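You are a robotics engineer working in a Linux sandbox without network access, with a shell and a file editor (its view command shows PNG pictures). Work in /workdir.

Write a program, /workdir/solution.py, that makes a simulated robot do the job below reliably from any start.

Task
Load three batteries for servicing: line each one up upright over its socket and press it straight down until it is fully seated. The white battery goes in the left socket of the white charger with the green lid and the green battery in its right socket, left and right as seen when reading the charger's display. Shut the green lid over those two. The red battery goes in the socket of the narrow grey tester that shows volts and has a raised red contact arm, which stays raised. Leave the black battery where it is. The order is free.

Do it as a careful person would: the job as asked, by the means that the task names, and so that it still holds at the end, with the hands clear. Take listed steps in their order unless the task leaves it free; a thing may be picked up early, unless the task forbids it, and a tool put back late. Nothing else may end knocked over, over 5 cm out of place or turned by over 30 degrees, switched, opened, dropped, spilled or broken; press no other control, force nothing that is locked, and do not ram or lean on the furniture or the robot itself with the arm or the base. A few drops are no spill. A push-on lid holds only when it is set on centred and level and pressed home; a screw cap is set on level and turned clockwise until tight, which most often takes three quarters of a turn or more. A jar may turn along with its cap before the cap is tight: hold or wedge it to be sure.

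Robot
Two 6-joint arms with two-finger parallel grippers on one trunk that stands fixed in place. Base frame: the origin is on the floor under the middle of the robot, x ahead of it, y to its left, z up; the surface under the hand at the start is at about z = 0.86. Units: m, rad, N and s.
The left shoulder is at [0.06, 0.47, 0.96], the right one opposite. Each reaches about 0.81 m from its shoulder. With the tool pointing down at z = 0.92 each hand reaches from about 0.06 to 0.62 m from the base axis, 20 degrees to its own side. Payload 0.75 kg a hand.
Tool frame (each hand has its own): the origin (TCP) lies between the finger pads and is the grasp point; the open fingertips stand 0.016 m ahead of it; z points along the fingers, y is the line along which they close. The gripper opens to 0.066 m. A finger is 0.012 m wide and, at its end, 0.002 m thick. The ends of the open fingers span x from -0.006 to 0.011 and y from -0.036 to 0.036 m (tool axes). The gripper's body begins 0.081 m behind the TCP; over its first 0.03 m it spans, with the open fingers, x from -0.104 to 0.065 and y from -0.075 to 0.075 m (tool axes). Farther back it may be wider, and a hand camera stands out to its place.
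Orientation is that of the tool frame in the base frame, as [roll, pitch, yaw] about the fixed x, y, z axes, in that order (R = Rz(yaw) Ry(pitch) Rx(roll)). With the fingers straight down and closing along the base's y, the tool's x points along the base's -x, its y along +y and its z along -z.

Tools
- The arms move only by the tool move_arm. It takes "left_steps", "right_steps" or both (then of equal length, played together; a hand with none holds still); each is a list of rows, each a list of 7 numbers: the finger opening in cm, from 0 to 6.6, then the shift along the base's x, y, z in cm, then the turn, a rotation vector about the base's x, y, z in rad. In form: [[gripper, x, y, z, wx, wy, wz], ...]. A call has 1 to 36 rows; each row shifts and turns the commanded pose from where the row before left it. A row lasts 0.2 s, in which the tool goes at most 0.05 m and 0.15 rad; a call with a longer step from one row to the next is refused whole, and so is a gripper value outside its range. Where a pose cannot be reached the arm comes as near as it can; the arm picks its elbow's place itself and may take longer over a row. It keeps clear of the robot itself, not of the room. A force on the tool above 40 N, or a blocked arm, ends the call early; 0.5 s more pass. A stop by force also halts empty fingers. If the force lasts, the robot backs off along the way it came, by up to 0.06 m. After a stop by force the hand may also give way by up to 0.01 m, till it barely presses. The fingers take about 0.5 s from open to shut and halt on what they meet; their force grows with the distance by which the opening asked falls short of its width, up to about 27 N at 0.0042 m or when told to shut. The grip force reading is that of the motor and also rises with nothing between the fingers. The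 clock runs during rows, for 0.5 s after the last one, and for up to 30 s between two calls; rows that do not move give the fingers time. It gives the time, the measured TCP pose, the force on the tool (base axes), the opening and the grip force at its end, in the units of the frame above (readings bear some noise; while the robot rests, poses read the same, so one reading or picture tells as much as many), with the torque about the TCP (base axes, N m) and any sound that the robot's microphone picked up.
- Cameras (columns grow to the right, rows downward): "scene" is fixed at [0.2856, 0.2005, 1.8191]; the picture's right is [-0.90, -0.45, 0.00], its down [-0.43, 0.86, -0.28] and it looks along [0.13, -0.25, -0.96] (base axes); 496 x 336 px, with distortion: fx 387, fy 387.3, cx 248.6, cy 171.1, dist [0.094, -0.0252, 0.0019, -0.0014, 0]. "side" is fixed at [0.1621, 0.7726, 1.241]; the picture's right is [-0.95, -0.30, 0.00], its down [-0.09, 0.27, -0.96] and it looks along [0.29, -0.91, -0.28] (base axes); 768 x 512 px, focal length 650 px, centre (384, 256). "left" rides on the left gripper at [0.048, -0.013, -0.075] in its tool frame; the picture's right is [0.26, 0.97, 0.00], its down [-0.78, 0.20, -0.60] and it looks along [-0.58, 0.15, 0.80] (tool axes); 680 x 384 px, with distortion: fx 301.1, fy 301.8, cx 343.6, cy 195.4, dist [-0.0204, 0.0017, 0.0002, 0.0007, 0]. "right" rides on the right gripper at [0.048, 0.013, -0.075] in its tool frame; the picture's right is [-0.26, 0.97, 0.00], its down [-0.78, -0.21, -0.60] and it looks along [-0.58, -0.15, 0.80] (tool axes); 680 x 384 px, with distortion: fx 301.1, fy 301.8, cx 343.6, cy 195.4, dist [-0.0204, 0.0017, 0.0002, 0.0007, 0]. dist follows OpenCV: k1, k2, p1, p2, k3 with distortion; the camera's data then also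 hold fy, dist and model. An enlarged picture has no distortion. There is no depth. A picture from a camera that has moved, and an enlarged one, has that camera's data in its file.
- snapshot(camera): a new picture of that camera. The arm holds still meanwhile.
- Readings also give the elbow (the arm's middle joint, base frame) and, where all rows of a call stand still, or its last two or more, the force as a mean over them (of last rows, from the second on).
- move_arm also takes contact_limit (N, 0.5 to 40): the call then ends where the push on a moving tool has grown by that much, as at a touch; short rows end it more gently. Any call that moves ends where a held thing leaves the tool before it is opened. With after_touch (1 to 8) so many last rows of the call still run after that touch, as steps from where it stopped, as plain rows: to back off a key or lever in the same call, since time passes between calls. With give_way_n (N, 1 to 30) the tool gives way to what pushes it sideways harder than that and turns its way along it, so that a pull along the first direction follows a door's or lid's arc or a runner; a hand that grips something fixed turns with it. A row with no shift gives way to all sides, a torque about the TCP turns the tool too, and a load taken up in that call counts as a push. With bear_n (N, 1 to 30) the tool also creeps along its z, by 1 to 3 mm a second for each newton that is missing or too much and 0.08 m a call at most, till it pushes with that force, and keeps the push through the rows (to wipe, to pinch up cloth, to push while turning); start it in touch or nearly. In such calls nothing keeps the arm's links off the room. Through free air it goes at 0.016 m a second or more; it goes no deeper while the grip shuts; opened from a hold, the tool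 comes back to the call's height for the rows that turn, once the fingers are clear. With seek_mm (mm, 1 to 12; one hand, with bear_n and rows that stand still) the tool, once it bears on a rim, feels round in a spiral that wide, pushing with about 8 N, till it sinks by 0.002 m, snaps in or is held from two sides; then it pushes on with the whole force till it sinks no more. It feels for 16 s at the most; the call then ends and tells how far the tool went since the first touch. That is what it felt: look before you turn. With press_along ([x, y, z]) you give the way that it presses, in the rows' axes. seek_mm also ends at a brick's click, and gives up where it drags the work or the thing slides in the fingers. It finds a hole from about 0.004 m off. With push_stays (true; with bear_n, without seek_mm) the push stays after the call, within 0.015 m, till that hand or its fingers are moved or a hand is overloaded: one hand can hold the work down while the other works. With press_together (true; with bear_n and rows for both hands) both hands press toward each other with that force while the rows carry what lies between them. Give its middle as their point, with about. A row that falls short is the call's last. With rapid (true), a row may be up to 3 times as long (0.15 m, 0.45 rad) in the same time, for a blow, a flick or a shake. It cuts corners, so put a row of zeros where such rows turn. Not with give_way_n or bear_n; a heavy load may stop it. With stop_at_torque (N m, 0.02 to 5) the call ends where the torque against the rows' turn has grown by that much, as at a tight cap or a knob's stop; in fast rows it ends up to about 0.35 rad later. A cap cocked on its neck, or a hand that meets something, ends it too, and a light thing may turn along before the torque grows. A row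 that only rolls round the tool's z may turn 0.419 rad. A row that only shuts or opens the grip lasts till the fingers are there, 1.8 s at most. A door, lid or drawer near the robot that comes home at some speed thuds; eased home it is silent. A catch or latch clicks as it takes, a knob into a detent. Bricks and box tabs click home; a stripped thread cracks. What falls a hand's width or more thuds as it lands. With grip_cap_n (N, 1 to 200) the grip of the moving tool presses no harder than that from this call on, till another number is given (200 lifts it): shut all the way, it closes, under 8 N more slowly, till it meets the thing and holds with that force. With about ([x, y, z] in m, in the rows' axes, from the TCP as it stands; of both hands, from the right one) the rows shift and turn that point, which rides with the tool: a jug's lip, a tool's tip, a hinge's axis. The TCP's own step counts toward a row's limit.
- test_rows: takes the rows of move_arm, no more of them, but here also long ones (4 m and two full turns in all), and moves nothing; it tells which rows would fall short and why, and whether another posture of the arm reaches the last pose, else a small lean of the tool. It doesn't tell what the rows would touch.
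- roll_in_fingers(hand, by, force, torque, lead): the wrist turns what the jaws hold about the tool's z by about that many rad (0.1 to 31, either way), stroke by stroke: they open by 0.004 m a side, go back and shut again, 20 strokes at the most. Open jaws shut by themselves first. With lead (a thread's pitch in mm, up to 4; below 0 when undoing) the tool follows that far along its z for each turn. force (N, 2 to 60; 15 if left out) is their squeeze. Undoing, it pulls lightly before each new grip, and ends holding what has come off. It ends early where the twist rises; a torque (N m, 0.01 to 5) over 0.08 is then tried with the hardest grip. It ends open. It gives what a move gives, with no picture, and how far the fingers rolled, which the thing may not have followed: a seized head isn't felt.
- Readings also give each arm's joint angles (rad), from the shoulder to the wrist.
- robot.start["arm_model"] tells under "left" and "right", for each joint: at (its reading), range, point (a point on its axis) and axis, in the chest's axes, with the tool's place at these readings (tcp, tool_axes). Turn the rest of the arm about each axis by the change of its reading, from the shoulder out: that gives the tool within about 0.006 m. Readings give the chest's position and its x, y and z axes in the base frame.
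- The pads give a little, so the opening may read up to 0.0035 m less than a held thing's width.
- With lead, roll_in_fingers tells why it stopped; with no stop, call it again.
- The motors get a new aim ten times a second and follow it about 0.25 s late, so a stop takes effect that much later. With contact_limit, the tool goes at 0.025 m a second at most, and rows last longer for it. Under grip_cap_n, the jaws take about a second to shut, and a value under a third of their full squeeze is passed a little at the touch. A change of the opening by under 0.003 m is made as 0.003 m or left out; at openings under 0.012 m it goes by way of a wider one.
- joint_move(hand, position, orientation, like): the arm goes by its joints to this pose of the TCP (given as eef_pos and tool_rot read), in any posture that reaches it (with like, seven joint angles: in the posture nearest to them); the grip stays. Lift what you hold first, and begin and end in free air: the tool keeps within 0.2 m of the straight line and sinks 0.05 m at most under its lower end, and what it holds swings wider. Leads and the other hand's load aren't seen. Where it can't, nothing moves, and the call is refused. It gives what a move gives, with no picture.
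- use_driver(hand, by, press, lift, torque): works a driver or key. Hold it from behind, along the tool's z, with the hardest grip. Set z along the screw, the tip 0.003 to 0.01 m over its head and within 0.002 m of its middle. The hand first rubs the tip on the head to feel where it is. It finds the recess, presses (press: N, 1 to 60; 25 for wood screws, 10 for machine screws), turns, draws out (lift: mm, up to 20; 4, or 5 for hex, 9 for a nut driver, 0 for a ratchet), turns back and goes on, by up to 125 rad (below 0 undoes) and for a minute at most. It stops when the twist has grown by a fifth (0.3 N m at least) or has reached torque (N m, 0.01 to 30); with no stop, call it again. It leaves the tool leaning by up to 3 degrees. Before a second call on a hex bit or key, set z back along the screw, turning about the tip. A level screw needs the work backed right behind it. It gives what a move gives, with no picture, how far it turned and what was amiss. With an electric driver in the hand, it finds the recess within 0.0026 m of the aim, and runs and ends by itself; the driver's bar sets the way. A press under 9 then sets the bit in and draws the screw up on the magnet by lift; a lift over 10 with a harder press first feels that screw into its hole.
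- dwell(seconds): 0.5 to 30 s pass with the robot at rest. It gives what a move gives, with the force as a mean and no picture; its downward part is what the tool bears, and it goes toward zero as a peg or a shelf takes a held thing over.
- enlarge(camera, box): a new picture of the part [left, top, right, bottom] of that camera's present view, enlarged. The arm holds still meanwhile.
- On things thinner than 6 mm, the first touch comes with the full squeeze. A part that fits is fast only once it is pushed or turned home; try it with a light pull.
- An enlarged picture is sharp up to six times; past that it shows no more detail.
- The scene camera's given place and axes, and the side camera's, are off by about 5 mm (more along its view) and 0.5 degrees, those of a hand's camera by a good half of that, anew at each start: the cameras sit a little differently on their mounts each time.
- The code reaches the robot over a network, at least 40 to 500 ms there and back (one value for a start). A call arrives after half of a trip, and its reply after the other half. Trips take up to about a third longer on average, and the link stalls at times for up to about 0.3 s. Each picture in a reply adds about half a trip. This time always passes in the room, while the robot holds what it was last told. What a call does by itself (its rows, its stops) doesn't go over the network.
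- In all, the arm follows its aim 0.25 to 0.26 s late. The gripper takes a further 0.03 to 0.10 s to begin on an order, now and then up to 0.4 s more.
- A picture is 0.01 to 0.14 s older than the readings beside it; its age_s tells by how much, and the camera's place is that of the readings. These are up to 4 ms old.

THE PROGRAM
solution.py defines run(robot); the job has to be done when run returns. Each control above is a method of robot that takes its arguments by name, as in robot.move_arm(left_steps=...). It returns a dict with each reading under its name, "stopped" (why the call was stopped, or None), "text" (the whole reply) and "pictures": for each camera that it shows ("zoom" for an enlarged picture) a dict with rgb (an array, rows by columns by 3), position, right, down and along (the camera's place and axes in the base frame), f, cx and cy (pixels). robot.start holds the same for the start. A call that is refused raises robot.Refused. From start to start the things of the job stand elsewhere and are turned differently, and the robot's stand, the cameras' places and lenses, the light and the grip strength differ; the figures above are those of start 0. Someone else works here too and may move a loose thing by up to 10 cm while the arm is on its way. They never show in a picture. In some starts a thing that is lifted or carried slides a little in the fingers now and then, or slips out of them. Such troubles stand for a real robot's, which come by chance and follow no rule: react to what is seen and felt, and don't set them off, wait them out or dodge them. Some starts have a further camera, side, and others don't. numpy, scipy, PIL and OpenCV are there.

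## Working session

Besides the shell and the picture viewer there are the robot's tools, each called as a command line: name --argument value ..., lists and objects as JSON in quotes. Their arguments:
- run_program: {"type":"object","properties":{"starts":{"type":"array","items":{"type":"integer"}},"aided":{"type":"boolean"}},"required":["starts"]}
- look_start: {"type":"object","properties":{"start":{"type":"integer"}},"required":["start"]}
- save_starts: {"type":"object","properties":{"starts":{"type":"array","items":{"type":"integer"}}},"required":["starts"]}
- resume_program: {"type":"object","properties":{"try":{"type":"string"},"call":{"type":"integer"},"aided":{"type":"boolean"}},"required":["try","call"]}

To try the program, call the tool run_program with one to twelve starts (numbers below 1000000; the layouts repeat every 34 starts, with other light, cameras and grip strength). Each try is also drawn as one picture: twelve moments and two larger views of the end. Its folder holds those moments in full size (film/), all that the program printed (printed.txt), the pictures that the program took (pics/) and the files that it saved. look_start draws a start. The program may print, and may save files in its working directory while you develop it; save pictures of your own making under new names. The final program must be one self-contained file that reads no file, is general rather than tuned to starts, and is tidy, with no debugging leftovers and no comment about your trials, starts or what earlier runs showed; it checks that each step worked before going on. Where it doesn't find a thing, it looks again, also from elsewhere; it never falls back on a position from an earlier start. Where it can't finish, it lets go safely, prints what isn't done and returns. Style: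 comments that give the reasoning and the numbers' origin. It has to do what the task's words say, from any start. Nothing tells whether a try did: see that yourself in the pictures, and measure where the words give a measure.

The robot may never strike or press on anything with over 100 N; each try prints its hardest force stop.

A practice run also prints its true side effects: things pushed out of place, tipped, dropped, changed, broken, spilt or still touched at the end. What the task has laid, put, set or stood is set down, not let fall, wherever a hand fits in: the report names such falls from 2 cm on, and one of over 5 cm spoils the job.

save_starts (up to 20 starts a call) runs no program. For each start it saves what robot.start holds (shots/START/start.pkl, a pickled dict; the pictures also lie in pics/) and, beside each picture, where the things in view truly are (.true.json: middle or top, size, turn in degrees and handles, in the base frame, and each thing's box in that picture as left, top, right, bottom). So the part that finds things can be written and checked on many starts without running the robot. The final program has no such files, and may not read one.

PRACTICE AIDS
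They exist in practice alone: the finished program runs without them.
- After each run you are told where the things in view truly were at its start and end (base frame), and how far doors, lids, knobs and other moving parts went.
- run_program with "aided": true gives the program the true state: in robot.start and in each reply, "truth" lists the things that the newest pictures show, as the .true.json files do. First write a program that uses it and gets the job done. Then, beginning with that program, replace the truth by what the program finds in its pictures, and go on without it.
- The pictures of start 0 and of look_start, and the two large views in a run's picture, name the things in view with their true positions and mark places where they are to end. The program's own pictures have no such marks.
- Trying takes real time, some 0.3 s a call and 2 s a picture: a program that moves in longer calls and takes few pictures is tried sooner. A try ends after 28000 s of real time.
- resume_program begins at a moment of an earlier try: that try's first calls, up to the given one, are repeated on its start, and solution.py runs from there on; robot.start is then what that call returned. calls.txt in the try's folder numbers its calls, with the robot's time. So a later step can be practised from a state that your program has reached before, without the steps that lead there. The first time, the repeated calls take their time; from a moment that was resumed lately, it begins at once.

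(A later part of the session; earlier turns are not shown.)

```bash
cd /workdir; sed -n 1330,1590p solution.py
```

```text
    def sight_battery(self, hand, colour, cell, spread, vote=False):
        """Correct the hand's position by the battery that it is about to grip, and check its colour."""
        view, camera = hand.look(), hand.camera()
        eye = camera.inv()
        others = placed(self.bench.scenery() + self.bench.loose(but=cell), eye) + hand.fingers()
        shifts, sigma = grid([2.5 * spread] * 3, spread / 3), [spread] * 3 + [0.015, 0.015, FIXED]
        fit = track(view, battery_shapes(colour, shaded=True), [eye @ cell.pose], shifts, sigma, others, MIDDLE, 1.0)
        gap = cell.middle() - (camera @ fit.pose)(MIDDLE)
        # A calibrated hand is good to 8 mm. Beyond that the battery is taken to have been moved, unless
        # the scene camera has since shown that it has not.
        if fit.share < 0.4 or fit.count < 15 or np.linalg.norm(gap) > 0.012 and not cell.doubts:
            cell.doubts += 1
            raise Setback(f"the {colour} battery is not where it was")
        if vote:
            _, votes = likeness(view, fit.pose(MIDDLE)[None], fit.pose.R[:, 2], view.cover(others))
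            cell.votes = np.maximum(cell.votes, votes[0])
            if COLOURS[cell.votes.argmax()] != colour:
                raise Setback(f"what was taken for the {colour} battery is of another colour")
        hand.shift = hand.shift + gap

    def sight_load(self, hand, view):
        """Measure how the battery lies in the fingers. It can only slide and pivot between the pads."""
        tool = hand.mount.inv()
        others = placed(self.bench.scenery(), hand.camera().inv()) + hand.fingers()
        guesses = [tool @ hand.held.nudged([0, 0, 0, 0, pitch, 0], PAD) for pitch in (0, -0.1, 0.1, -0.25, 0.25)]
        fit = track(view, battery_shapes(hand.colour, shaded=True), guesses, grid((0.01, 0, 0.01), 0.001) @ tool.R.T,
                    (0.002, 0.001, 0.004, 0.015, 0.03, FIXED), others, hand.held.inv()(PAD) * UP, swell=1.5)
        if fit.share > 0.4 and fit.count >= 15:
            hand.held = hand.mount @ fit.pose

    def foot_height(self, hand):
        """How far down the battery has got after a push, in which the fingers may have slid along it.
        Edges behind it can pass for its top, so it is sought elsewhere only if that isn't where it was."""
        view, pose = hand.look(), hand.mount.inv() @ hand.held
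        *body, top = battery_shapes(hand.colour, shaded=True)
        others = hand.fingers() + placed(body, pose)
        if refine(view, [top], pose, pose, [0.001] * 3 + [FIXED] * 3, others, (5, 3, 2)).share < 0.55:
            self.sight_load(hand, view)
        return (hand.pose() @ hand.held).p[2]

    # Moving ---------------------------------------------------------------------------------------

    def travel(self, hand, target):
        """Up, across over everything on the bench, and down."""
        above, beyond = route(hand, self.bench.obstacles(), target)
        # Friction can leave a rising hand 3 cm short, so the height is checked before it moves across.
        hand.settle(above, (0.02, 0.02, 0.01), step=0.015)
        hand.glide(*hand.swing(hand.pose(), beyond, 0.025 if hand.held else 0.04), step=0.045)
        if len(straight(hand.pose(), beyond, 0.06)) > 1:
            raise Setback(f"the {hand.name} hand has not got across")
        hand.settle(target, 0.006, step=0.012)

    def retire(self, but=None):
        """Take both hands up and out of the scene camera's way."""
        for hand in self.hands:
            if hand is not but and np.linalg.norm(hand.pose().p - hand.parking.p) > 0.05:
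                hand.settle(hand.raised(hand.pose(), 0.13), (0.02, 0.02, 0.01), step=0.015)
                hand.opening = 0 if hand.held else WIDEST
                above = hand.raised(hand.pose(), 0.2)
                hand.glide(above, *hand.swing(above, hand.parking, 0.04), step=0.045)

    # Steps ----------------------------------------------------------------------------------------

    def search(self, colour):
        """Look with the hands' cameras for a battery that the scene camera doesn't show for certain.
        Each picture has a free sight of the 11 cm of bench before its spot."""
        bench, cell = self.bench, self.bench.named().get(colour)
        spots = [np.array([x, y, BENCH]) for x in (0.41, 0.52, 0.63) for y in np.arange(-0.4, 0.41, 0.2)]
        spots.sort(key=lambda spot: np.linalg.norm(spot - bench.socket(colour)))
        if cell and cell.doubts < 3:
            spots.insert(0, np.array([cell.pose.p[0] + 0.03, cell.pose.p[1], BENCH]))
        for spot in spots:
            hand = self.hands[int(spot[1] < 0)]
            self.retire(but=hand)
            self.calibrate(hand, "tester" if hand.name == "left" else "charger")
            view, camera = self.view_from_above(hand, spot), hand.camera()
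            bench.add(find_cells(view, camera, SPOTS, bench.scenery() + placed(hand.fingers(), camera), True))
            if bench.believed(colour) > 0.15:
                break
        self.retire()

    def pick(self, hand, colour, cell, place, grip):
        """Close in on the battery, looking at each station, then grip it and lift it."""
        first, second, goal = to_battery(place, grip.held)
        hand.opening = grip.opening
        self.travel(hand, first)
        self.sight_battery(hand, colour, cell, 0.008, vote=True)
        for pose, near in ((second, 0.003), (goal, 0.0015)):
            hand.settle(pose, (near, near, 0.004))
            self.sight_battery(hand, colour, cell, 0.003)
        hand.settle(goal, (0.0015, 0.0015, 0.0025))
        if not hand.settle(goal, (0.0025, 0.0025, 0.0035)):
            raise Setback(f"the hand does not get to the {colour} battery")
        hand.set_fingers(0)
        # The pads give, so that the gap reads 2 mm less than the battery's width.
        if abs(hand.read("finger_gap") - (grip.width - 0.002)) > 0.0035:
            cell.doubts += 1
            hand.set_fingers(grip.opening)
            raise Setback(f"the fingers missed the {colour} battery")
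        # The jaws have centred it and laid it along their pads; what the hand was off otherwise remains.
        off = hand.pose().inv() @ goal
        hand.held = grip.held.nudged([*(off(PAD) - PAD) * [1, 0, 1], 0, turn_of(off.R)[1], 0], PAD)
        hand.colour = colour
        self.bench.cells.remove(cell)
        hand.settle(hand.pose().shifted(0.05 * UP), (0.01, 0.01, 0.012))
        self.sight_load(hand, hand.look())

    def lower(self, hand, goal, beyond):
        """Lower the hand toward its goal in steps of 3 mm until it presses, then ease off again. The force
        reading is mostly friction, so the push counts from its value at the last free step: 5 N at the
        goal, 9 N above it. Gives how far above the goal the hand has stopped; it goes `beyond` it at most."""
        free, owed = 12.0, 0.0
        for _ in range(50):
            before = hand.pose().p[2]
            hand.glide(Pose([*goal.p[:2], before - 0.003], goal.R), step=0.04)
            sunk, push = before - hand.pose().p[2], hand.read("contact_force")[2]
            height = hand.pose().p[2] - goal.p[2]
            free, owed = (max(push, 3), 0.0) if sunk > 0.002 else (free, owed + 0.003 - sunk)
            if owed > 0.005 and push > min(free + (5 if height < 0.002 else 9), 28) or height < -beyond:
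                break
        hand.glide(hand.pose().shifted(min(owed, 0.015) * UP), step=0.04)
        return height

    def let_go(self, hand, way_out):
        """Open by 11 mm a side, which keeps the fingers off a neighbour, and rise before drawing back."""
        hand.held, hand.colour = None, None
        hand.set_fingers(hand.read("finger_gap") + 0.022)
        hand.settle(hand.pose().shifted(0.02 * UP), (0.01, 0.01, 0.008))
        hand.glide(*way_out)

    def insert(self, hand):
        """Line the held battery up over its socket and press it straight down onto the floor."""
        colour, device, socket = hand.colour, SOCKETS[hand.colour][0], self.bench.socket(hand.colour)
        cost, place = best_upright(hand, self.bench.obstacles(), socket, Grip(hand.held), to_socket)
        if not (np.isfinite(cost) and 0 < lean_of(hand.held) < MOST_LEAN):
            return self.put_down(hand)
        self.calibrate(hand, device)

        def station(k, aside=(0, 0, 0)):
            return to_socket(place @ Pose(aside), hand.held)[k]

        def look(spread, angle):
            view = hand.look()
            self.sight(hand, view, device, spread, angle)
            self.sight_load(hand, view)

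        self.travel(hand, station(0))
        look(0.005, 0.02)
        hand.settle(station(1), 0.003)
        look(0.002, 0.01)
        # The camera judges distance worst, so after a landing on the rim, nearer and farther come first.
        for aside in mm((0, 0, 0), (0, 0, 0), (-2.5, 0, 0), (2.5, 0, 0), (0, -2, 0), (0, 2, 0)):
            hand.settle(station(2, aside), (0.0015, 0.0015, 0.004))
            look(0.001, 0.005)
            hand.settle(station(2, aside), (0.001, 0.001, 0.004))
            # The rim would stop it 22 mm over the floor, so anything under about half of that is inside.
            if self.lower(hand, station(3, aside), 0.008) < 0.012 and self.foot_height(hand) < socket[2] + 0.004:
                self.bench.seated.add(colour)
                return self.let_go(hand, [station(1), station(0)])
            hand.settle(Pose([*hand.pose().p[:2], station(2).p[2]], hand.pose().R), (0.01, 0.01, 0.004))
        raise Setback(f"the {colour} battery does not go into its socket")

    def put_down(self, hand):
        """Set the held battery down on a free part of the bench."""
        place = plan_rest(self.bench, hand)
        self.travel(hand, to_battery(place, hand.held)[-1].shifted(0.03 * UP))
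        self.sight_load(hand, hand.look())
        first, _, goal = to_battery(place, hand.held)
        # With no landmark in sight the height is good to a centimetre only, so the bench is felt for.
        hand.settle(goal.shifted(0.02 * UP), 0.004)
        self.lower(hand, goal, 0.02)
        self.bench.add([Cell(place, 1.0, 1000.0 * (np.array(COLOURS) == hand.colour))])
        self.let_go(hand, [first])

    def fetch(self, colour):
        """Pick this battery up, and give the hand that holds it. One seen from straight above is believed
        at about 0.15, and at 0.4 of that for each time that a hand has failed to see it."""
        if self.bench.believed(colour) < 0.1:
            self.search(colour)
        if self.bench.believed(colour) < 0.02:
            raise Setback(f"the {colour} battery is not to be seen")
        cell = self.bench.named()[colour]
        hand, place, grip = plan_pick(self.bench, self.hands, colour, cell)
        self.calibrate(hand, SOCKETS[colour][0])
        self.pick(hand, colour, cell, place, grip)
        return hand

    def shut_lid(self):
        hand, poses = plan_lid(self.bench, self.hands)
        self.calibrate(hand, "charger")
        self.travel(hand, poses[0])
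        self.sight(hand, hand.look(), "charger", 0.005, 0.02)
        hand.settle(poses[1], 0.003)
        self.sight(hand, hand.look(), "charger", 0.002, 0.01)
        hand.settle(poses[1], 0.003)
        for start, target in zip(poses[1:], poses[2:]):
            hand.creep(start, target)

    def undone(self):
        return [colour for colour in SOCKETS if colour not in self.bench.seated] + (["lid"] if self.bench.lid else [])

    def possible(self, step):
        if step == "lid":
            return {"white", "green"} <= self.bench.seated and self.bench.lid == LID_OPEN
        return step == "red" or self.bench.lid == LID_OPEN

    def play_round(self):
        """Survey the bench and do one step, the one tried least often. So whatever has been moved or
        dropped is found again, and each step is checked by the next round."""
        self.retire()
        self.bench.carried = {hand.colour for hand in self.hands if hand.held}
        self.bench.survey()
        holder = next((hand for hand in self.hands if hand.held), None)
        steps = [step for step in self.undone() if self.possible(step) and self.tries[step] < 8]
        if not steps and not holder:
            self.finished = True
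            return
        # A battery that has fallen onto a device comes first, since it may be in the way of the others.
        urgent = [colour for colour, cell in self.bench.named().items()
                  if cell.ground > BENCH and colour in steps and self.tries[colour] < 5]
        step = holder.colour if holder else min(urgent or steps, key=lambda step: self.tries[step])
        self.tries[step] += 1
        if step == "lid":
            self.shut_lid()
        elif holder and self.tries[step] % 3 == 0:
            self.put_down(holder)  # this grip has had its chances
        else:
            self.insert(holder or self.fetch(step))

    def attempt(self, action, *arguments):
        """After a setback nothing is taken for granted: batteries may lie, and the hands sight anew."""
        try:
            action(*arguments)
        except (Setback, self.robot.Refused) as reason:
            print(f"Setback: {reason}.")
            self.bench.upset = True
            for hand in self.hands:
                hand.calibrated = False

    def run(self):
        # Five rounds do the job if nothing goes wrong, and a fallen battery costs up to three more.
        for _ in range(30):
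            if not self.finished:
                self.attempt(self.play_round)
        for hand in self.hands:
            if hand.held:
                self.attempt(self.put_down, hand)
        self.attempt(self.retire)
        for step in self.undone():
            print("Not done:", "the lid is not shut." if step == "lid" else f"the {step} battery is not loaded.")


def run(robot):
    Job(robot).run()
```

```bash
cd /workdir; cp solution.py dev/cand_028.py; md5sum solution.py; python3 -m pyflakes solution.py 2>&1 | head; python3 - <<'E'
import random
random.seed(20281228)
tried={0,1,2,3,4,5,6,7,8,11,13,28,30,39,109,214,320,425,531,638,742,851,961,661844,793970,23675,796870,462991,508757,621910,282762,965857,54454,275014,378851,563778,403571,130417,45963,2376,49399,147898,985217}
L=list(range(34)); random.shuffle(L)
S=[34*random.randrange(100,29000)+l for l in L]
assert not set(S)&tried
print(S[:12]);print(S[12:24]);print(S[24:])
E
```

```text
d3a60b4ab89ac98d68b0693fe03ebc68  solution.py
python3.13: No module named pyflakes
[532043, 468940, 747887, 947139, 978388, 479533, 885075, 839249, 264709, 899155, 638108, 255584]
[874166, 663186, 518780, 311949, 372756, 60773, 806305, 399271, 882143, 402966, 582404, 247786]
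[323452, 42230, 885873, 762865, 226343, 603279, 298520, 961030, 577036, 882460]
```

run_program --starts '[532043,468940,747887,947139,978388,479533,885075,839249,264709,899155,638108,255584]' --aided false

```text
start 532043: the program ran to its end; ended at 379 s after 243 calls; force stops 0; side effects: none; picture: runs/028_start532043/film.png
truly, at the start (base frame, m): rechargeable battery middle [0.495, -0.096, 0.885], turned -3.0 degrees; battery charger first well top [0.62, -0.12, 0.882], turned -90.0 degrees; rechargeable battery middle [0.501, -0.314, 0.885], turned 24.0 degrees; battery charger second well top [0.62, -0.18, 0.882], turned -90.0 degrees; battery charger lid middle [0.669, -0.15, 0.97], turned to 100.2 degrees (shut 0.0, open 105.0); alkaline battery middle [0.515, 0.092, 0.885], turned 108.0 degrees; battery tester well top [0.52, 0.02, 0.882], turned -90.0 degrees; alkaline battery middle [0.39, -0.17, 0.885], turned 90.0 degrees; battery tester test button middle [0.482, -0.008, 0.885], slid to -0.0 (shut 0.0, open 0.003); light bulb middle [0.458, -0.39, 0.917], turned 90.0 degrees; battery tester contact lid middle [0.568, 0.02, 0.97], turned to 100.1 degrees (shut 0.0, open 105.0); battery tester middle [0.5, 0.02, 0.898], turned -90.0 degrees; light bulb middle [0.458, -0.485, 0.917], turned 90.0 degrees; hard drive middle [0.428, 0.335, 0.873], turned -90.0 degrees; battery charger middle [0.6, -0.15, 0.896], turned -90.0 degrees; bulb stand middle [0.458, -0.485, 0.871], turned -90.0 degrees
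truly, at the end (base frame, m): rechargeable battery middle [0.622, -0.119, 0.907], turned -22.0 degrees; battery charger first well top [0.62, -0.12, 0.882], turned -90.0 degrees; rechargeable battery middle [0.622, -0.18, 0.907], turned 113.0 degrees; battery charger second well top [0.62, -0.18, 0.882], turned -90.0 degrees; battery charger lid middle [0.628, -0.15, 0.937], turned to 0.4 degrees (shut 0.0, open 105.0); alkaline battery middle [0.521, 0.019, 0.907], turned 164.0 degrees; battery tester well top [0.52, 0.02, 0.882], turned -90.0 degrees; alkaline battery middle [0.39, -0.17, 0.885], turned 90.0 degrees; hard drive middle [0.428, 0.335, 0.873], turned -90.0 degrees
truly, parts that move: battery charger lid turns from 0 (shut) to 105 (open) degrees: 100.2 at the start, 0.4 to 100.7 on the way, 0.4 at the end; battery tester test button slides from 0 (shut) to 3 (open) mm: -0 at the start, -0 to -0 on the way, -0 at the end; battery tester contact lid turns from 0 (shut) to 105 (open) degrees: 100.1 at the start, 100.1 to 100.3 on the way, 100.3 at the end; drive eraser start button slides from 0 (shut) to 3 (open) mm: -0 at the start, -0 to -0 on the way, -0 at the end; drive eraser drawer slides from 0 (shut) to 170 (open) mm: 0 at the start, 0 to 0 on the way, 0 at the end; bulb tester test button slides from 0 (shut) to 3 (open) mm: -0 at the start, -0 to -0 on the way, -0 at the end

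start 468940: the program ran to its end; ended at 434 s after 251 calls; force stops 0; side effects: none; picture: runs/028_start468940/film.png
truly, at the start (base frame, m): rechargeable battery middle [0.366, 0.037, 0.885], turned -3.0 degrees; battery charger first well top [0.57, -0.02, 0.882], turned -90.0 degrees; rechargeable battery middle [0.437, -0.147, 0.885], turned -131.0 degrees; battery charger second well top [0.57, -0.08, 0.882], turned -90.0 degrees; battery charger lid middle [0.619, -0.05, 0.97], turned to 100.2 degrees (shut 0.0, open 105.0); alkaline battery middle [0.482, 0.217, 0.885], turned 112.0 degrees; battery tester well top [0.47, 0.12, 0.882], turned -90.0 degrees; alkaline battery middle [0.34, -0.07, 0.885], turned 90.0 degrees; light bulb middle [0.408, -0.29, 0.917], turned 90.0 degrees; battery tester contact lid middle [0.518, 0.12, 0.97], turned to 100.1 degrees (shut 0.0, open 105.0); battery tester test button middle [0.432, 0.092, 0.885], slid to -0.0 (shut 0.0, open 0.003); battery tester middle [0.45, 0.12, 0.898], turned -90.0 degrees; light bulb middle [0.408, -0.385, 0.917], turned 90.0 degrees; battery charger middle [0.55, -0.05, 0.896], turned -90.0 degrees; bulb stand middle [0.408, -0.385, 0.871], turned -90.0 degrees; drive eraser start button middle [0.653, 0.18, 1.003], slid to -0.0 (shut 0.0, open 0.003)
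truly, at the end (base frame, m): rechargeable battery middle [0.568, -0.022, 0.907], turned -28.0 degrees; battery charger first well top [0.57, -0.02, 0.882], turned -90.0 degrees; rechargeable battery middle [0.57, -0.081, 0.907], turned -125.0 degrees; battery charger second well top [0.57, -0.08, 0.882], turned -90.0 degrees; battery charger lid middle [0.578, -0.05, 0.937], turned to 0.4 degrees (shut 0.0, open 105.0); alkaline battery middle [0.468, 0.122, 0.907], turned 142.0 degrees; battery tester well top [0.47, 0.12, 0.882], turned -90.0 degrees; alkaline battery middle [0.34, -0.07, 0.885], turned 90.0 degrees; light bulb middle [0.408, -0.29, 0.917], turned 90.0 degrees; light bulb middle [0.408, -0.385, 0.917], turned 90.0 degrees; battery tester test button middle [0.432, 0.092, 0.885], slid to -0.0 (shut 0.0, open 0.003); bulb stand middle [0.408, -0.385, 0.871], turned -90.0 degrees; battery tester middle [0.45, 0.12, 0.898], turned -90.0 degrees; hard drive middle [0.378, 0.435, 0.873], turned -90.0 degrees; battery tester contact lid middle [0.518, 0.12, 0.97], turned to 101.0 degrees (shut 0.0, open 105.0); light bulb middle [0.408, -0.48, 0.917], turned 90.0 degrees
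truly, parts that move: battery charger lid turns from 0 (shut) to 105 (open) degrees: 100.2 at the start, 0.4 to 101.2 on the way, 0.4 at the end; battery tester contact lid turns from 0 (shut) to 105 (open) degrees: 100.1 at the start, 100.1 to 101 on the way, 101 at the end; battery tester test button slides from 0 (shut) to 3 (open) mm: -0 at the start, -0 to -0 on the way, -0 at the end; drive eraser start button slides from 0 (shut) to 3 (open) mm: -0 at the start, -0 to -0 on the way, -0 at the end; bulb tester test button slides from 0 (shut) to 3 (open) mm: -0 at the start, -0 to -0 on the way, -0 at the end; drive eraser drawer slides from 0 (shut) to 170 (open) mm: 0 at the start, 0 to 0 on the way, 0 at the end

start 747887: the program ran to its end; ended at 400 s after 254 calls; force stops 0; side effects: none; picture: runs/028_start747887/film.png
truly, at the start (base frame, m): rechargeable battery middle [0.369, -0.077, 0.885], turned 131.0 degrees; battery charger first well top [0.57, -0.12, 0.882], turned -90.0 degrees; rechargeable battery middle [0.439, -0.262, 0.885], turned 81.0 degrees; battery charger second well top [0.57, -0.18, 0.882], turned -90.0 degrees; battery charger lid middle [0.619, -0.15, 0.97], turned to 100.2 degrees (shut 0.0, open 105.0); alkaline battery middle [0.465, 0.204, 0.885], turned 71.0 degrees; battery tester well top [0.47, 0.02, 0.882], turned -90.0 degrees; alkaline battery middle [0.34, -0.17, 0.885], turned 90.0 degrees; battery tester contact lid middle [0.518, 0.02, 0.97], turned to 100.1 degrees (shut 0.0, open 105.0); battery tester test button middle [0.432, -0.008, 0.885], slid to -0.0 (shut 0.0, open 0.003); battery tester middle [0.45, 0.02, 0.898], turned -90.0 degrees; light bulb middle [0.408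, -0.39, 0.917], turned 90.0 degrees; hard drive middle [0.378, 0.335, 0.873], turned -90.0 degrees; battery charger middle [0.55, -0.15, 0.896], turned -90.0 degrees; drive eraser start button middle [0.653, 0.08, 1.003], slid to -0.0 (shut 0.0, open 0.003); light bulb middle [0.408, -0.485, 0.917], turned 90.0 degrees
truly, at the end (base frame, m): rechargeable battery middle [0.571, -0.119, 0.907], turned 93.0 degrees; rechargeable battery middle [0.568, -0.182, 0.907], turned 111.0 degrees; battery charger second well top [0.57, -0.18, 0.882], turned -90.0 degrees; battery charger lid middle [0.578, -0.15, 0.937], turned to 0.4 degrees (shut 0.0, open 105.0); alkaline battery middle [0.469, 0.021, 0.907], turned 51.0 degrees; battery tester well top [0.47, 0.02, 0.882], turned -90.0 degrees; alkaline battery middle [0.34, -0.17, 0.885], turned 90.0 degrees; hard drive middle [0.378, 0.335, 0.873], turned -90.0 degrees; light bulb middle [0.408, -0.39, 0.917], turned 90.0 degrees; battery tester test button middle [0.432, -0.008, 0.885], slid to -0.0 (shut 0.0, open 0.003)
truly, parts that move: battery charger lid turns from 0 (shut) to 105 (open) degrees: 100.2 at the start, 0.4 to 100.9 on the way, 0.4 at the end; battery tester contact lid turns from 0 (shut) to 105 (open) degrees: 100.1 at the start, 100.1 to 100.8 on the way, 100.8 at the end; battery tester test button slides from 0 (shut) to 3 (open) mm: -0 at the start, -0 to -0 on the way, -0 at the end; drive eraser start button slides from 0 (shut) to 3 (open) mm: -0 at the start, -0 to -0 on the way, -0 at the end; drive eraser drawer slides from 0 (shut) to 170 (open) mm: 0 at the start, 0 to 0 on the way, 0 at the end; bulb tester test button slides from 0 (shut) to 3 (open) mm: -0 at the start, -0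 to -0 on the way, -0 at the end

start 947139: the program ran to its end; ended at 372 s after 249 calls; force stops 0; side effects: none; picture: runs/028_start947139/film.png
truly, at the start (base frame, m): rechargeable battery middle [0.438, 0.026, 0.885], turned 162.0 degrees; battery charger first well top [0.57, 0.03, 0.882], turned -90.0 degrees; rechargeable battery middle [0.388, -0.128, 0.885], turned -116.0 degrees; battery charger second well top [0.57, -0.03, 0.882], turned -90.0 degrees; battery charger lid middle [0.619, 0.0, 0.97], turned to 100.2 degrees (shut 0.0, open 105.0); alkaline battery middle [0.469, 0.338, 0.885], turned 104.0 degrees; battery tester well top [0.47, 0.17, 0.882], turned -90.0 degrees; alkaline battery middle [0.34, -0.02, 0.885], turned 90.0 degrees; battery tester contact lid middle [0.518, 0.17, 0.97], turned to 100.1 degrees (shut 0.0, open 105.0); battery tester test button middle [0.432, 0.142, 0.885], slid to -0.0 (shut 0.0, open 0.003); battery tester middle [0.45, 0.17, 0.898], turned -90.0 degrees; light bulb middle [0.408, -0.24, 0.917], turned 90.0 degrees; light bulb middle [0.408, -0.335, 0.917], turned 90.0 degrees; drive eraser start button middle [0.653, 0.23, 1.003], slid to -0.0 (shut 0.0, open 0.003); battery charger middle [0.55, 0.0, 0.896], turned -90.0 degrees; bulb stand middle [0.408, -0.335, 0.871], turned -90.0 degrees
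truly, at the end (base frame, m): rechargeable battery middle [0.569, 0.031, 0.907], turned 179.0 degrees; battery charger first well top [0.57, 0.03, 0.882], turned -90.0 degrees; rechargeable battery middle [0.568, -0.032, 0.907], turned -111.0 degrees; battery charger second well top [0.57, -0.03, 0.882], turned -90.0 degrees; battery charger lid middle [0.578, 0.0, 0.937], turned to 0.4 degrees (shut 0.0, open 105.0); alkaline battery middle [0.47, 0.171, 0.907], turned 114.0 degrees; battery tester well top [0.47, 0.17, 0.882], turned -90.0 degrees; light bulb middle [0.408, -0.24, 0.917], turned 90.0 degrees; alkaline battery middle [0.34, -0.02, 0.885], turned 90.0 degrees; light bulb middle [0.408, -0.335, 0.917], turned 90.0 degrees; battery tester test button middle [0.432, 0.142, 0.885], slid to -0.0 (shut 0.0, open 0.003); bulb stand middle [0.408, -0.335, 0.871], turned -90.0 degrees; battery tester middle [0.45, 0.17, 0.898], turned -90.0 degrees; light bulb middle [0.408, -0.43, 0.917], turned 90.0 degrees; battery tester contact lid middle [0.518, 0.17, 0.97], turned to 100.4 degrees (shut 0.0, open 105.0)
truly, parts that move: battery charger lid turns from 0 (shut) to 105 (open) degrees: 100.2 at the start, 0.4 to 102.3 on the way, 0.4 at the end; battery tester contact lid turns from 0 (shut) to 105 (open) degrees: 100.1 at the start, 100.1 to 100.4 on the way, 100.4 at the end; battery tester test button slides from 0 (shut) to 3 (open) mm: -0 at the start, -0 to -0 on the way, -0 at the end; drive eraser start button slides from 0 (shut) to 3 (open) mm: -0 at the start, -0 to -0 on the way, -0 at the end; drive eraser drawer slides from 0 (shut) to 170 (open) mm: 0 at the start, 0 to 0 on the way, 0 at the end; bulb tester test button slides from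 0 (shut) to 3 (open) mm: -0 at the start, -0 to -0 on the way, -0 at the end

start 978388: the program ran to its end; ended at 404 s after 238 calls; force stops 0; side effects: none; picture: runs/028_start978388/film.png
truly, at the start (base frame, m): rechargeable battery middle [0.39, -0.131, 0.885], turned -97.0 degrees; battery charger first well top [0.57, -0.12, 0.882], turned -90.0 degrees; rechargeable battery middle [0.373, -0.258, 0.885], turned -144.0 degrees; battery charger second well top [0.57, -0.18, 0.882], turned -90.0 degrees; battery charger lid middle [0.619, -0.15, 0.97], turned to 100.2 degrees (shut 0.0, open 105.0); alkaline battery middle [0.359, 0.09, 0.885], turned -163.0 degrees; battery tester well top [0.47, 0.02, 0.882], turned -90.0 degrees; alkaline battery middle [0.34, -0.17, 0.885], turned 90.0 degrees; light bulb middle [0.408, -0.39, 0.917], turned 90.0 degrees; battery tester contact lid middle [0.518, 0.02, 0.97], turned to 100.1 degrees (shut 0.0, open 105.0); battery tester test button middle [0.432, -0.008, 0.885], slid to -0.0 (shut 0.0, open 0.003); battery tester middle [0.45, 0.02, 0.898], turned -90.0 degrees; light bulb middle [0.408, -0.485, 0.917], turned 90.0 degrees; battery charger middle [0.55, -0.15, 0.896], turned -90.0 degrees; bulb stand middle [0.408, -0.485, 0.871], turned -90.0 degrees; hard drive middle [0.378, 0.335, 0.873], turned -90.0 degrees
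truly, at the end (base frame, m): rechargeable battery middle [0.568, -0.121, 0.907], turned -115.0 degrees; rechargeable battery middle [0.568, -0.181, 0.907], turned -175.0 degrees; battery charger second well top [0.57, -0.18, 0.882], turned -90.0 degrees; battery charger lid middle [0.578, -0.15, 0.937], turned to 0.4 degrees (shut 0.0, open 105.0); alkaline battery middle [0.468, 0.022, 0.907], turned -126.0 degrees; battery tester well top [0.47, 0.02, 0.882], turned -90.0 degrees; alkaline battery middle [0.34, -0.17, 0.885], turned 90.0 degrees; hard drive middle [0.378, 0.335, 0.873], turned -90.0 degrees; light bulb middle [0.408, -0.39, 0.917], turned 90.0 degrees; battery tester test button middle [0.432, -0.008, 0.885], slid to -0.0 (shut 0.0, open 0.003)
truly, parts that move: battery charger lid turns from 0 (shut) to 105 (open) degrees: 100.2 at the start, 0.4 to 101 on the way, 0.4 at the end; battery tester contact lid turns from 0 (shut) to 105 (open) degrees: 100.1 at the start, 100.1 to 100.4 on the way, 100.4 at the end; battery tester test button slides from 0 (shut) to 3 (open) mm: -0 at the start, -0 to -0 on the way, -0 at the end; drive eraser start button slides from 0 (shut) to 3 (open) mm: -0 at the start, -0 to -0 on the way, -0 at the end; drive eraser drawer slides from 0 (shut) to 170 (open) mm: 0 at the start, 0 to 0 on the way, 0 at the end; bulb tester test button slides from 0 (shut) to 3 (open) mm: -0 at the start, -0 to -0 on the way, -0 at the end
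Setback: the battery has slipped out of the left hand.

start 479533: the program ran to its end; ended at 356 s after 207 calls; force stops 0; side effects: none; picture: runs/028_start479533/film.png
truly, at the start (base frame, m): rechargeable battery middle [0.381, -0.067, 0.885], turned -90.0 degrees; battery charger first well top [0.57, -0.07, 0.882], turned -90.0 degrees; rechargeable battery middle [0.457, -0.195, 0.885], turned -155.0 degrees; battery charger second well top [0.57, -0.13, 0.882], turned -90.0 degrees; battery charger lid middle [0.619, -0.1, 0.97], turned to 100.2 degrees (shut 0.0, open 105.0); alkaline battery middle [0.494, 0.24, 0.885], turned 72.0 degrees; battery tester well top [0.47, 0.07, 0.882], turned -90.0 degrees; alkaline battery middle [0.34, -0.12, 0.885], turned 90.0 degrees; light bulb middle [0.408, -0.34, 0.917], turned 90.0 degrees; battery tester test button middle [0.432, 0.042, 0.885], slid to -0.0 (shut 0.0, open 0.003); battery tester contact lid middle [0.518, 0.07, 0.97], turned to 100.1 degrees (shut 0.0, open 105.0); battery tester middle [0.45, 0.07, 0.898], turned -90.0 degrees; light bulb middle [0.408, -0.435, 0.917], turned 90.0 degrees; battery charger middle [0.55, -0.1, 0.896], turned -90.0 degrees; bulb stand middle [0.408, -0.435, 0.871], turned -90.0 degrees; hard drive middle [0.378, 0.385, 0.873], turned -90.0 degrees
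truly, at the end (base frame, m): rechargeable battery middle [0.566, -0.073, 0.907], turned -112.0 degrees; battery charger first well top [0.568, -0.071, 0.882], turned -89.0 degrees; rechargeable battery middle [0.567, -0.133, 0.907], turned -154.0 degrees; battery charger second well top [0.569, -0.131, 0.882], turned -89.0 degrees; battery charger lid middle [0.576, -0.101, 0.937], turned to 0.4 degrees (shut 0.0, open 105.0); alkaline battery middle [0.469, 0.07, 0.907], turned 99.0 degrees; battery tester well top [0.47, 0.07, 0.882], turned -90.0 degrees; alkaline battery middle [0.34, -0.12, 0.885], turned 90.0 degrees; light bulb middle [0.408, -0.34, 0.917], turned 90.0 degrees; hard drive middle [0.378, 0.385, 0.873], turned -90.0 degrees; light bulb middle [0.408, -0.435, 0.917], turned 90.0 degrees; battery tester test button middle [0.432, 0.042, 0.885], slid to -0.0 (shut 0.0, open 0.003)
truly, parts that move: battery charger lid turns from 0 (shut) to 105 (open) degrees: 100.2 at the start, 0.3 to 105 on the way, 0.4 at the end; battery tester test button slides from 0 (shut) to 3 (open) mm: -0 at the start, -0 to -0 on the way, -0 at the end; battery tester contact lid turns from 0 (shut) to 105 (open) degrees: 100.1 at the start, 100.1 to 100.4 on the way, 100.4 at the end; drive eraser start button slides from 0 (shut) to 3 (open) mm: -0 at the start, -0 to -0 on the way, -0 at the end; drive eraser drawer slides from 0 (shut) to 170 (open) mm: 0 at the start, 0 to 0 on the way, 0 at the end; bulb tester test button slides from 0 (shut) to 3 (open) mm: -0 at the start, -0 to -0 on the way, -0 at the end

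start 885075: the program ran to its end; ended at 373 s after 239 calls; force stops 0; side effects: none; picture: runs/028_start885075/film.png
truly, at the start (base frame, m): rechargeable battery middle [0.417, -0.084, 0.885], turned -40.0 degrees; battery charger first well top [0.57, -0.07, 0.882], turned -90.0 degrees; rechargeable battery middle [0.394, -0.155, 0.885], turned 2.0 degrees; battery charger second well top [0.57, -0.13, 0.882], turned -90.0 degrees; battery charger lid middle [0.619, -0.1, 0.97], turned to 100.2 degrees (shut 0.0, open 105.0); alkaline battery middle [0.488, 0.222, 0.885], turned -114.0 degrees; battery tester well top [0.47, 0.07, 0.882], turned -90.0 degrees; alkaline battery middle [0.34, -0.12, 0.885], turned 90.0 degrees; light bulb middle [0.408, -0.34, 0.917], turned 90.0 degrees; battery tester test button middle [0.432, 0.042, 0.885], slid to -0.0 (shut 0.0, open 0.003); battery tester contact lid middle [0.518, 0.07, 0.97], turned to 100.1 degrees (shut 0.0, open 105.0); battery tester middle [0.45, 0.07, 0.898], turned -90.0 degrees; light bulb middle [0.408, -0.435, 0.917], turned 90.0 degrees; battery charger middle [0.55, -0.1, 0.896], turned -90.0 degrees; bulb stand middle [0.408, -0.435, 0.871], turned -90.0 degrees; drive eraser start button middle [0.653, 0.13, 1.003], slid to -0.0 (shut 0.0, open 0.003)
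truly, at the end (base frame, m): rechargeable battery middle [0.569, -0.071, 0.907], turned -30.0 degrees; battery charger first well top [0.57, -0.07, 0.882], turned -90.0 degrees; rechargeable battery middle [0.571, -0.13, 0.907], turned 3.0 degrees; battery charger second well top [0.57, -0.13, 0.882], turned -90.0 degrees; battery charger lid middle [0.578, -0.1, 0.937], turned to 0.4 degrees (shut 0.0, open 105.0); alkaline battery middle [0.469, 0.071, 0.907], turned -101.0 degrees; battery tester well top [0.47, 0.07, 0.882], turned -90.0 degrees; alkaline battery middle [0.34, -0.12, 0.885], turned 90.0 degrees; light bulb middle [0.408, -0.34, 0.917], turned 90.0 degrees; hard drive middle [0.378, 0.385, 0.873], turned -90.0 degrees; light bulb middle [0.408, -0.435, 0.917], turned 90.0 degrees; battery tester test button middle [0.432, 0.042, 0.885], slid to -0.0 (shut 0.0, open 0.003)
truly, parts that move: battery charger lid turns from 0 (shut) to 105 (open) degrees: 100.2 at the start, 0.4 to 100.8 on the way, 0.4 at the end; battery tester test button slides from 0 (shut) to 3 (open) mm: -0 at the start, -0 to -0 on the way, -0 at the end; battery tester contact lid turns from 0 (shut) to 105 (open) degrees: 100.1 at the start, 100.1 to 100.4 on the way, 100.4 at the end; drive eraser start button slides from 0 (shut) to 3 (open) mm: -0 at the start, -0 to -0 on the way, -0 at the end; drive eraser drawer slides from 0 (shut) to 170 (open) mm: 0 at the start, 0 to 0 on the way, 0 at the end; bulb tester test button slides from 0 (shut) to 3 (open) mm: -0 at the start, -0 to -0 on the way, -0 at the end

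start 839249: the program ran to its end; ended at 326 s after 199 calls; force stops 0; side effects: none; picture: runs/028_start839249/film.png
truly, at the start (base frame, m): rechargeable battery middle [0.426, -0.11, 0.885], turned 152.0 degrees; battery charger first well top [0.57, -0.12, 0.882], turned -90.0 degrees; rechargeable battery middle [0.431, -0.289, 0.885], turned -102.0 degrees; battery charger second well top [0.57, -0.18, 0.882], turned -90.0 degrees; battery charger lid middle [0.619, -0.15, 0.97], turned to 100.2 degrees (shut 0.0, open 105.0); alkaline battery middle [0.469, 0.132, 0.885], turned -124.0 degrees; battery tester well top [0.47, 0.02, 0.882], turned -90.0 degrees; alkaline battery middle [0.34, -0.17, 0.885], turned 90.0 degrees; photo slide middle [0.358, 0.48, 0.861], turned -90.0 degrees; photo slide middle [0.358, 0.55, 0.861], turned -86.0 degrees; hard drive middle [0.378, 0.335, 0.873], turned -90.0 degrees; slide scanner scan button middle [0.658, 0.55, 1.033], slid to -0.0 (shut 0.0, open 0.003); light bulb middle [0.408, -0.39, 0.917], turned 90.0 degrees; photo slide middle [0.358, 0.62, 0.861], turned -82.0 degrees; slide scanner middle [0.678, 0.55, 0.945], turned -90.0 degrees; battery tester test button middle [0.432, -0.008, 0.885], slid to -0.0 (shut 0.0, open 0.003)
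truly, at the end (base frame, m): rechargeable battery middle [0.568, -0.121, 0.907], turned 119.0 degrees; battery charger first well top [0.57, -0.121, 0.882], turned -91.0 degrees; rechargeable battery middle [0.567, -0.183, 0.907], turned -37.0 degrees; battery charger second well top [0.569, -0.181, 0.882], turned -91.0 degrees; battery charger lid middle [0.577, -0.151, 0.937], turned to 0.4 degrees (shut 0.0, open 105.0); alkaline battery middle [0.468, 0.022, 0.907], turned -114.0 degrees; battery tester well top [0.47, 0.02, 0.882], turned -90.0 degrees; alkaline battery middle [0.34, -0.17, 0.885], turned 90.0 degrees; light bulb middle [0.408, -0.39, 0.917], turned 90.0 degrees; hard drive middle [0.378, 0.335, 0.873], turned -90.0 degrees; battery tester test button middle [0.432, -0.008, 0.885], slid to -0.0 (shut 0.0, open 0.003)
truly, parts that move: battery charger lid turns from 0 (shut) to 105 (open) degrees: 100.2 at the start, 0.4 to 105 on the way, 0.4 at the end; slide scanner scan button slides from 0 (shut) to 3 (open) mm: -0 at the start, -0 to -0 on the way, -0 at the end; battery tester test button slides from 0 (shut) to 3 (open) mm: -0 at the start, -0 to -0 on the way, -0 at the end; battery tester contact lid turns from 0 (shut) to 105 (open) degrees: 100.1 at the start, 100.1 to 100.4 on the way, 100.4 at the end; drive eraser start button slides from 0 (shut) to 3 (open) mm: -0 at the start, -0 to -0 on the way, -0 at the end; drive eraser drawer slides from 0 (shut) to 170 (open) mm: 0 at the start, 0 to 0 on the way, 0 at the end; bulb tester test button slides from 0 (shut) to 3 (open) mm: -0 at the start, -0 to -0 on the way, -0 at the end

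start 264709: the program ran to its end; ended at 380 s after 220 calls; force stops 0; side effects: none; picture: runs/028_start264709/film.png
truly, at the start (base frame, m): rechargeable battery middle [0.364, -0.008, 0.885], turned 137.0 degrees; battery charger first well top [0.57, -0.02, 0.882], turned -90.0 degrees; rechargeable battery middle [0.381, -0.127, 0.885], turned -130.0 degrees; battery charger second well top [0.57, -0.08, 0.882], turned -90.0 degrees; battery charger lid middle [0.619, -0.05, 0.97], turned to 100.2 degrees (shut 0.0, open 105.0); alkaline battery middle [0.374, 0.312, 0.885], turned -60.0 degrees; battery tester well top [0.47, 0.12, 0.882], turned -90.0 degrees; alkaline battery middle [0.34, -0.07, 0.885], turned 90.0 degrees; battery tester test button middle [0.432, 0.092, 0.885], slid to -0.0 (shut 0.0, open 0.003); battery tester contact lid middle [0.518, 0.12, 0.97], turned to 100.1 degrees (shut 0.0, open 105.0); battery tester middle [0.45, 0.12, 0.898], turned -90.0 degrees; light bulb middle [0.408, -0.29, 0.917], turned 90.0 degrees; battery charger middle [0.55, -0.05, 0.896], turned -90.0 degrees; light bulb middle [0.408, -0.385, 0.917], turned 90.0 degrees; drive eraser start button middle [0.653, 0.18, 1.003], slid to -0.0 (shut 0.0, open 0.003); bulb stand middle [0.408, -0.385, 0.871], turned -90.0 degrees
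truly, at the end (base frame, m): rechargeable battery middle [0.568, -0.022, 0.907], turned 157.0 degrees; battery charger first well top [0.57, -0.02, 0.882], turned -90.0 degrees; rechargeable battery middle [0.57, -0.079, 0.907], turned -148.0 degrees; battery charger second well top [0.57, -0.08, 0.882], turned -90.0 degrees; battery charger lid middle [0.578, -0.05, 0.937], turned to 0.4 degrees (shut 0.0, open 105.0); alkaline battery middle [0.468, 0.121, 0.907], turned -48.0 degrees; battery tester well top [0.47, 0.12, 0.882], turned -90.0 degrees; alkaline battery middle [0.34, -0.07, 0.885], turned 90.0 degrees; light bulb middle [0.408, -0.29, 0.917], turned 90.0 degrees; light bulb middle [0.408, -0.385, 0.917], turned 90.0 degrees; battery tester test button middle [0.432, 0.092, 0.885], slid to -0.0 (shut 0.0, open 0.003); battery tester middle [0.45, 0.12, 0.898], turned -90.0 degrees; hard drive middle [0.378, 0.435, 0.873], turned -90.0 degrees; battery tester contact lid middle [0.518, 0.12, 0.97], turned to 101.3 degrees (shut 0.0, open 105.0); bulb stand middle [0.408, -0.385, 0.871], turned -90.0 degrees
truly, parts that move: battery charger lid turns from 0 (shut) to 105 (open) degrees: 100.2 at the start, 0.4 to 100.7 on the way, 0.4 at the end; battery tester test button slides from 0 (shut) to 3 (open) mm: -0 at the start, -0 to -0 on the way, -0 at the end; battery tester contact lid turns from 0 (shut) to 105 (open) degrees: 100.1 at the start, 100.1 to 101.3 on the way, 101.3 at the end; drive eraser start button slides from 0 (shut) to 3 (open) mm: -0 at the start, -0 to -0 on the way, -0 at the end; drive eraser drawer slides from 0 (shut) to 170 (open) mm: 0 at the start, 0 to 0 on the way, 0 at the end; bulb tester test button slides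 from 0 (shut) to 3 (open) mm: -0 at the start, -0 to -0 on the way, -0 at the end

start 899155: the program ran to its end; ended at 402 s after 233 calls; force stops 0; side effects: none; picture: runs/028_start899155/film.png
truly, at the start (base frame, m): rechargeable battery middle [0.36, -0.065, 0.885], turned 55.0 degrees; battery charger first well top [0.57, -0.07, 0.882], turned -90.0 degrees; rechargeable battery middle [0.488, -0.201, 0.885], turned -108.0 degrees; battery charger second well top [0.57, -0.13, 0.882], turned -90.0 degrees; battery charger lid middle [0.619, -0.1, 0.97], turned to 100.2 degrees (shut 0.0, open 105.0); alkaline battery middle [0.411, 0.182, 0.885], turned -46.0 degrees; battery tester well top [0.47, 0.07, 0.882], turned -90.0 degrees; alkaline battery middle [0.34, -0.12, 0.885], turned 90.0 degrees; battery tester contact lid middle [0.518, 0.07, 0.97], turned to 100.1 degrees (shut 0.0, open 105.0); battery tester test button middle [0.432, 0.042, 0.885], slid to -0.0 (shut 0.0, open 0.003); battery tester middle [0.45, 0.07, 0.898], turned -90.0 degrees; light bulb middle [0.408, -0.34, 0.917], turned 90.0 degrees; drive eraser start button middle [0.653, 0.13, 1.003], slid to -0.0 (shut 0.0, open 0.003); battery charger middle [0.55, -0.1, 0.896], turned -90.0 degrees; light bulb middle [0.408, -0.435, 0.917], turned 90.0 degrees; hard drive middle [0.378, 0.385, 0.873], turned -90.0 degrees
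truly, at the end (base frame, m): rechargeable battery middle [0.569, -0.069, 0.907], turned 10.0 degrees; battery charger first well top [0.57, -0.07, 0.882], turned -90.0 degrees; rechargeable battery middle [0.568, -0.132, 0.907], turned -73.0 degrees; battery charger second well top [0.57, -0.13, 0.882], turned -90.0 degrees; battery charger lid middle [0.578, -0.1, 0.937], turned to 0.4 degrees (shut 0.0, open 105.0); alkaline battery middle [0.468, 0.072, 0.907], turned -30.0 degrees; battery tester well top [0.47, 0.07, 0.882], turned -90.0 degrees; alkaline battery middle [0.34, -0.12, 0.885], turned 90.0 degrees; light bulb middle [0.408, -0.34, 0.917], turned 90.0 degrees; hard drive middle [0.378, 0.385, 0.873], turned -90.0 degrees; light bulb middle [0.408, -0.435, 0.917], turned 90.0 degrees; battery tester test button middle [0.432, 0.042, 0.885], slid to -0.0 (shut 0.0, open 0.003)
truly, parts that move: battery charger lid turns from 0 (shut) to 105 (open) degrees: 100.2 at the start, 0.4 to 101.2 on the way, 0.4 at the end; battery tester contact lid turns from 0 (shut) to 105 (open) degrees: 100.1 at the start, 100.1 to 101.7 on the way, 101.7 at the end; battery tester test button slides from 0 (shut) to 3 (open) mm: -0 at the start, -0 to -0 on the way, -0 at the end; drive eraser start button slides from 0 (shut) to 3 (open) mm: -0 at the start, -0 to -0 on the way, -0 at the end; drive eraser drawer slides from 0 (shut) to 170 (open) mm: 0 at the start, 0 to 0 on the way, 0 at the end; bulb tester test button slides from 0 (shut) to 3 (open) mm: -0 at the start, -0 to -0 on the way, -0 at the end

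start 638108: the program ran to its end; ended at 331 s after 214 calls; force stops 0; side effects: none; picture: runs/028_start638108/film.png
truly, at the start (base frame, m): rechargeable battery middle [0.465, -0.093, 0.885], turned -167.0 degrees; battery charger first well top [0.57, -0.17, 0.882], turned -90.0 degrees; rechargeable battery middle [0.473, -0.31, 0.885], turned 80.0 degrees; battery charger second well top [0.57, -0.23, 0.882], turned -90.0 degrees; battery charger lid middle [0.619, -0.2, 0.97], turned to 100.2 degrees (shut 0.0, open 105.0); alkaline battery middle [0.422, 0.16, 0.885], turned -64.0 degrees; battery tester well top [0.47, -0.03, 0.882], turned -90.0 degrees; light bulb middle [0.408, -0.44, 0.917], turned 90.0 degrees; light bulb middle [0.408, -0.535, 0.917], turned 90.0 degrees; alkaline battery middle [0.34, -0.22, 0.885], turned 90.0 degrees; battery tester contact lid middle [0.518, -0.03, 0.97], turned to 100.1 degrees (shut 0.0, open 105.0); battery tester test button middle [0.432, -0.058, 0.885], slid to -0.0 (shut 0.0, open 0.003); battery tester middle [0.45, -0.03, 0.898], turned -90.0 degrees; bulb stand middle [0.408, -0.535, 0.871], turned -90.0 degrees; battery charger middle [0.55, -0.2, 0.896], turned -90.0 degrees; light bulb middle [0.408, -0.63, 0.917], turned 90.0 degrees
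truly, at the end (base frame, m): rechargeable battery middle [0.568, -0.171, 0.907], turned 106.0 degrees; battery charger first well top [0.57, -0.17, 0.882], turned -90.0 degrees; rechargeable battery middle [0.568, -0.231, 0.907], turned 93.0 degrees; battery charger second well top [0.57, -0.23, 0.882], turned -90.0 degrees; battery charger lid middle [0.578, -0.2, 0.937], turned to 0.4 degrees (shut 0.0, open 105.0); alkaline battery middle [0.47, -0.029, 0.907], turned -94.0 degrees; battery tester well top [0.47, -0.03, 0.882], turned -90.0 degrees; alkaline battery middle [0.34, -0.22, 0.885], turned 90.0 degrees; hard drive middle [0.378, 0.285, 0.873], turned -90.0 degrees; battery tester test button middle [0.432, -0.058, 0.885], slid to -0.0 (shut 0.0, open 0.003); light bulb middle [0.408, -0.44, 0.917], turned 90.0 degrees; photo slide middle [0.358, 0.43, 0.861], turned -90.0 degrees
truly, parts that move: battery charger lid turns from 0 (shut) to 105 (open) degrees: 100.2 at the start, 0.4 to 100.8 on the way, 0.4 at the end; battery tester contact lid turns from 0 (shut) to 105 (open) degrees: 100.1 at the start, 100.1 to 100.3 on the way, 100.3 at the end; battery tester test button slides from 0 (shut) to 3 (open) mm: -0 at the start, -0 to -0 on the way, -0 at the end; bulb tester test button slides from 0 (shut) to 3 (open) mm: -0 at the start, -0 to -0 on the way, -0 at the end; drive eraser start button slides from 0 (shut) to 3 (open) mm: -0 at the start, -0 to -0 on the way, -0 at the end; drive eraser drawer slides from 0 (shut) to 170 (open) mm: 0 at the start, 0 to 0 on the way, 0 at the end

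start 255584: the program ran to its end; ended at 531 s after 332 calls; force stops 0; side effects: none; picture: runs/028_start255584/film.png
truly, at the start (base frame, m): rechargeable battery middle [0.372, -0.094, 0.885], turned 34.0 degrees; battery charger first well top [0.57, -0.12, 0.882], turned -90.0 degrees; rechargeable battery middle [0.371, -0.219, 0.885], turned -73.0 degrees; battery charger second well top [0.57, -0.18, 0.882], turned -90.0 degrees; battery charger lid middle [0.619, -0.15, 0.97], turned to 100.2 degrees (shut 0.0, open 105.0); alkaline battery middle [0.486, 0.226, 0.885], turned -114.0 degrees; battery tester well top [0.47, 0.02, 0.882], turned -90.0 degrees; alkaline battery middle [0.34, -0.17, 0.885], turned 90.0 degrees; battery tester contact lid middle [0.518, 0.02, 0.97], turned to 100.1 degrees (shut 0.0, open 105.0); battery tester test button middle [0.432, -0.008, 0.885], slid to -0.0 (shut 0.0, open 0.003); battery tester middle [0.45, 0.02, 0.898], turned -90.0 degrees; light bulb middle [0.408, -0.39, 0.917], turned 90.0 degrees; battery charger middle [0.55, -0.15, 0.896], turned -90.0 degrees; light bulb middle [0.408, -0.485, 0.917], turned 90.0 degrees; drive eraser start button middle [0.653, 0.08, 1.003], slid to -0.0 (shut 0.0, open 0.003); hard drive middle [0.378, 0.335, 0.873], turned -90.0 degrees
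truly, at the end (base frame, m): rechargeable battery middle [0.545, -0.11, 0.903], turned 115.0 degrees; battery charger first well top [0.571, -0.121, 0.882], turned -90.0 degrees; rechargeable battery middle [0.569, -0.181, 0.907], turned -108.0 degrees; battery charger second well top [0.57, -0.181, 0.882], turned -90.0 degrees; battery charger lid middle [0.622, -0.151, 0.97], turned to 105.0 degrees (shut 0.0, open 105.0); alkaline battery middle [0.468, 0.022, 0.907], turned 177.0 degrees; battery tester well top [0.47, 0.02, 0.882], turned -90.0 degrees; alkaline battery middle [0.34, -0.17, 0.885], turned 90.0 degrees; hard drive middle [0.378, 0.335, 0.873], turned -90.0 degrees; light bulb middle [0.408, -0.39, 0.917], turned 90.0 degrees
truly, parts that move: battery charger lid turns from 0 (shut) to 105 (open) degrees: 100.2 at the start, 100.2 to 105 on the way, 105 at the end; battery tester contact lid turns from 0 (shut) to 105 (open) degrees: 100.1 at the start, 100.1 to 100.5 on the way, 100.5 at the end; battery tester test button slides from 0 (shut) to 3 (open) mm: -0 at the start, -0 to -0 on the way, -0 at the end; drive eraser start button slides from 0 (shut) to 3 (open) mm: -0 at the start, -0 to -0 on the way, -0 at the end; bulb tester test button slides from 0 (shut) to 3 (open) mm: -0 at the start, -0 to -0 on the way, -0 at the end; drive eraser drawer slides from 0 (shut) to 170 (open) mm: 0 at the start, 0 to 0 on the way, 0 at the end
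Setback: what was taken for the white battery is of another colour.
Setback: the white battery is not where it was.
Setback: the battery has slipped out of the right hand.
Setback: the white battery is not where it was.
Setback: the battery has slipped out of the right hand.
Setback: the white battery is not where it was.
Setback: the white battery is not where it was.
Not done: the white battery is not loaded.
Not done: the lid is not shut.
```

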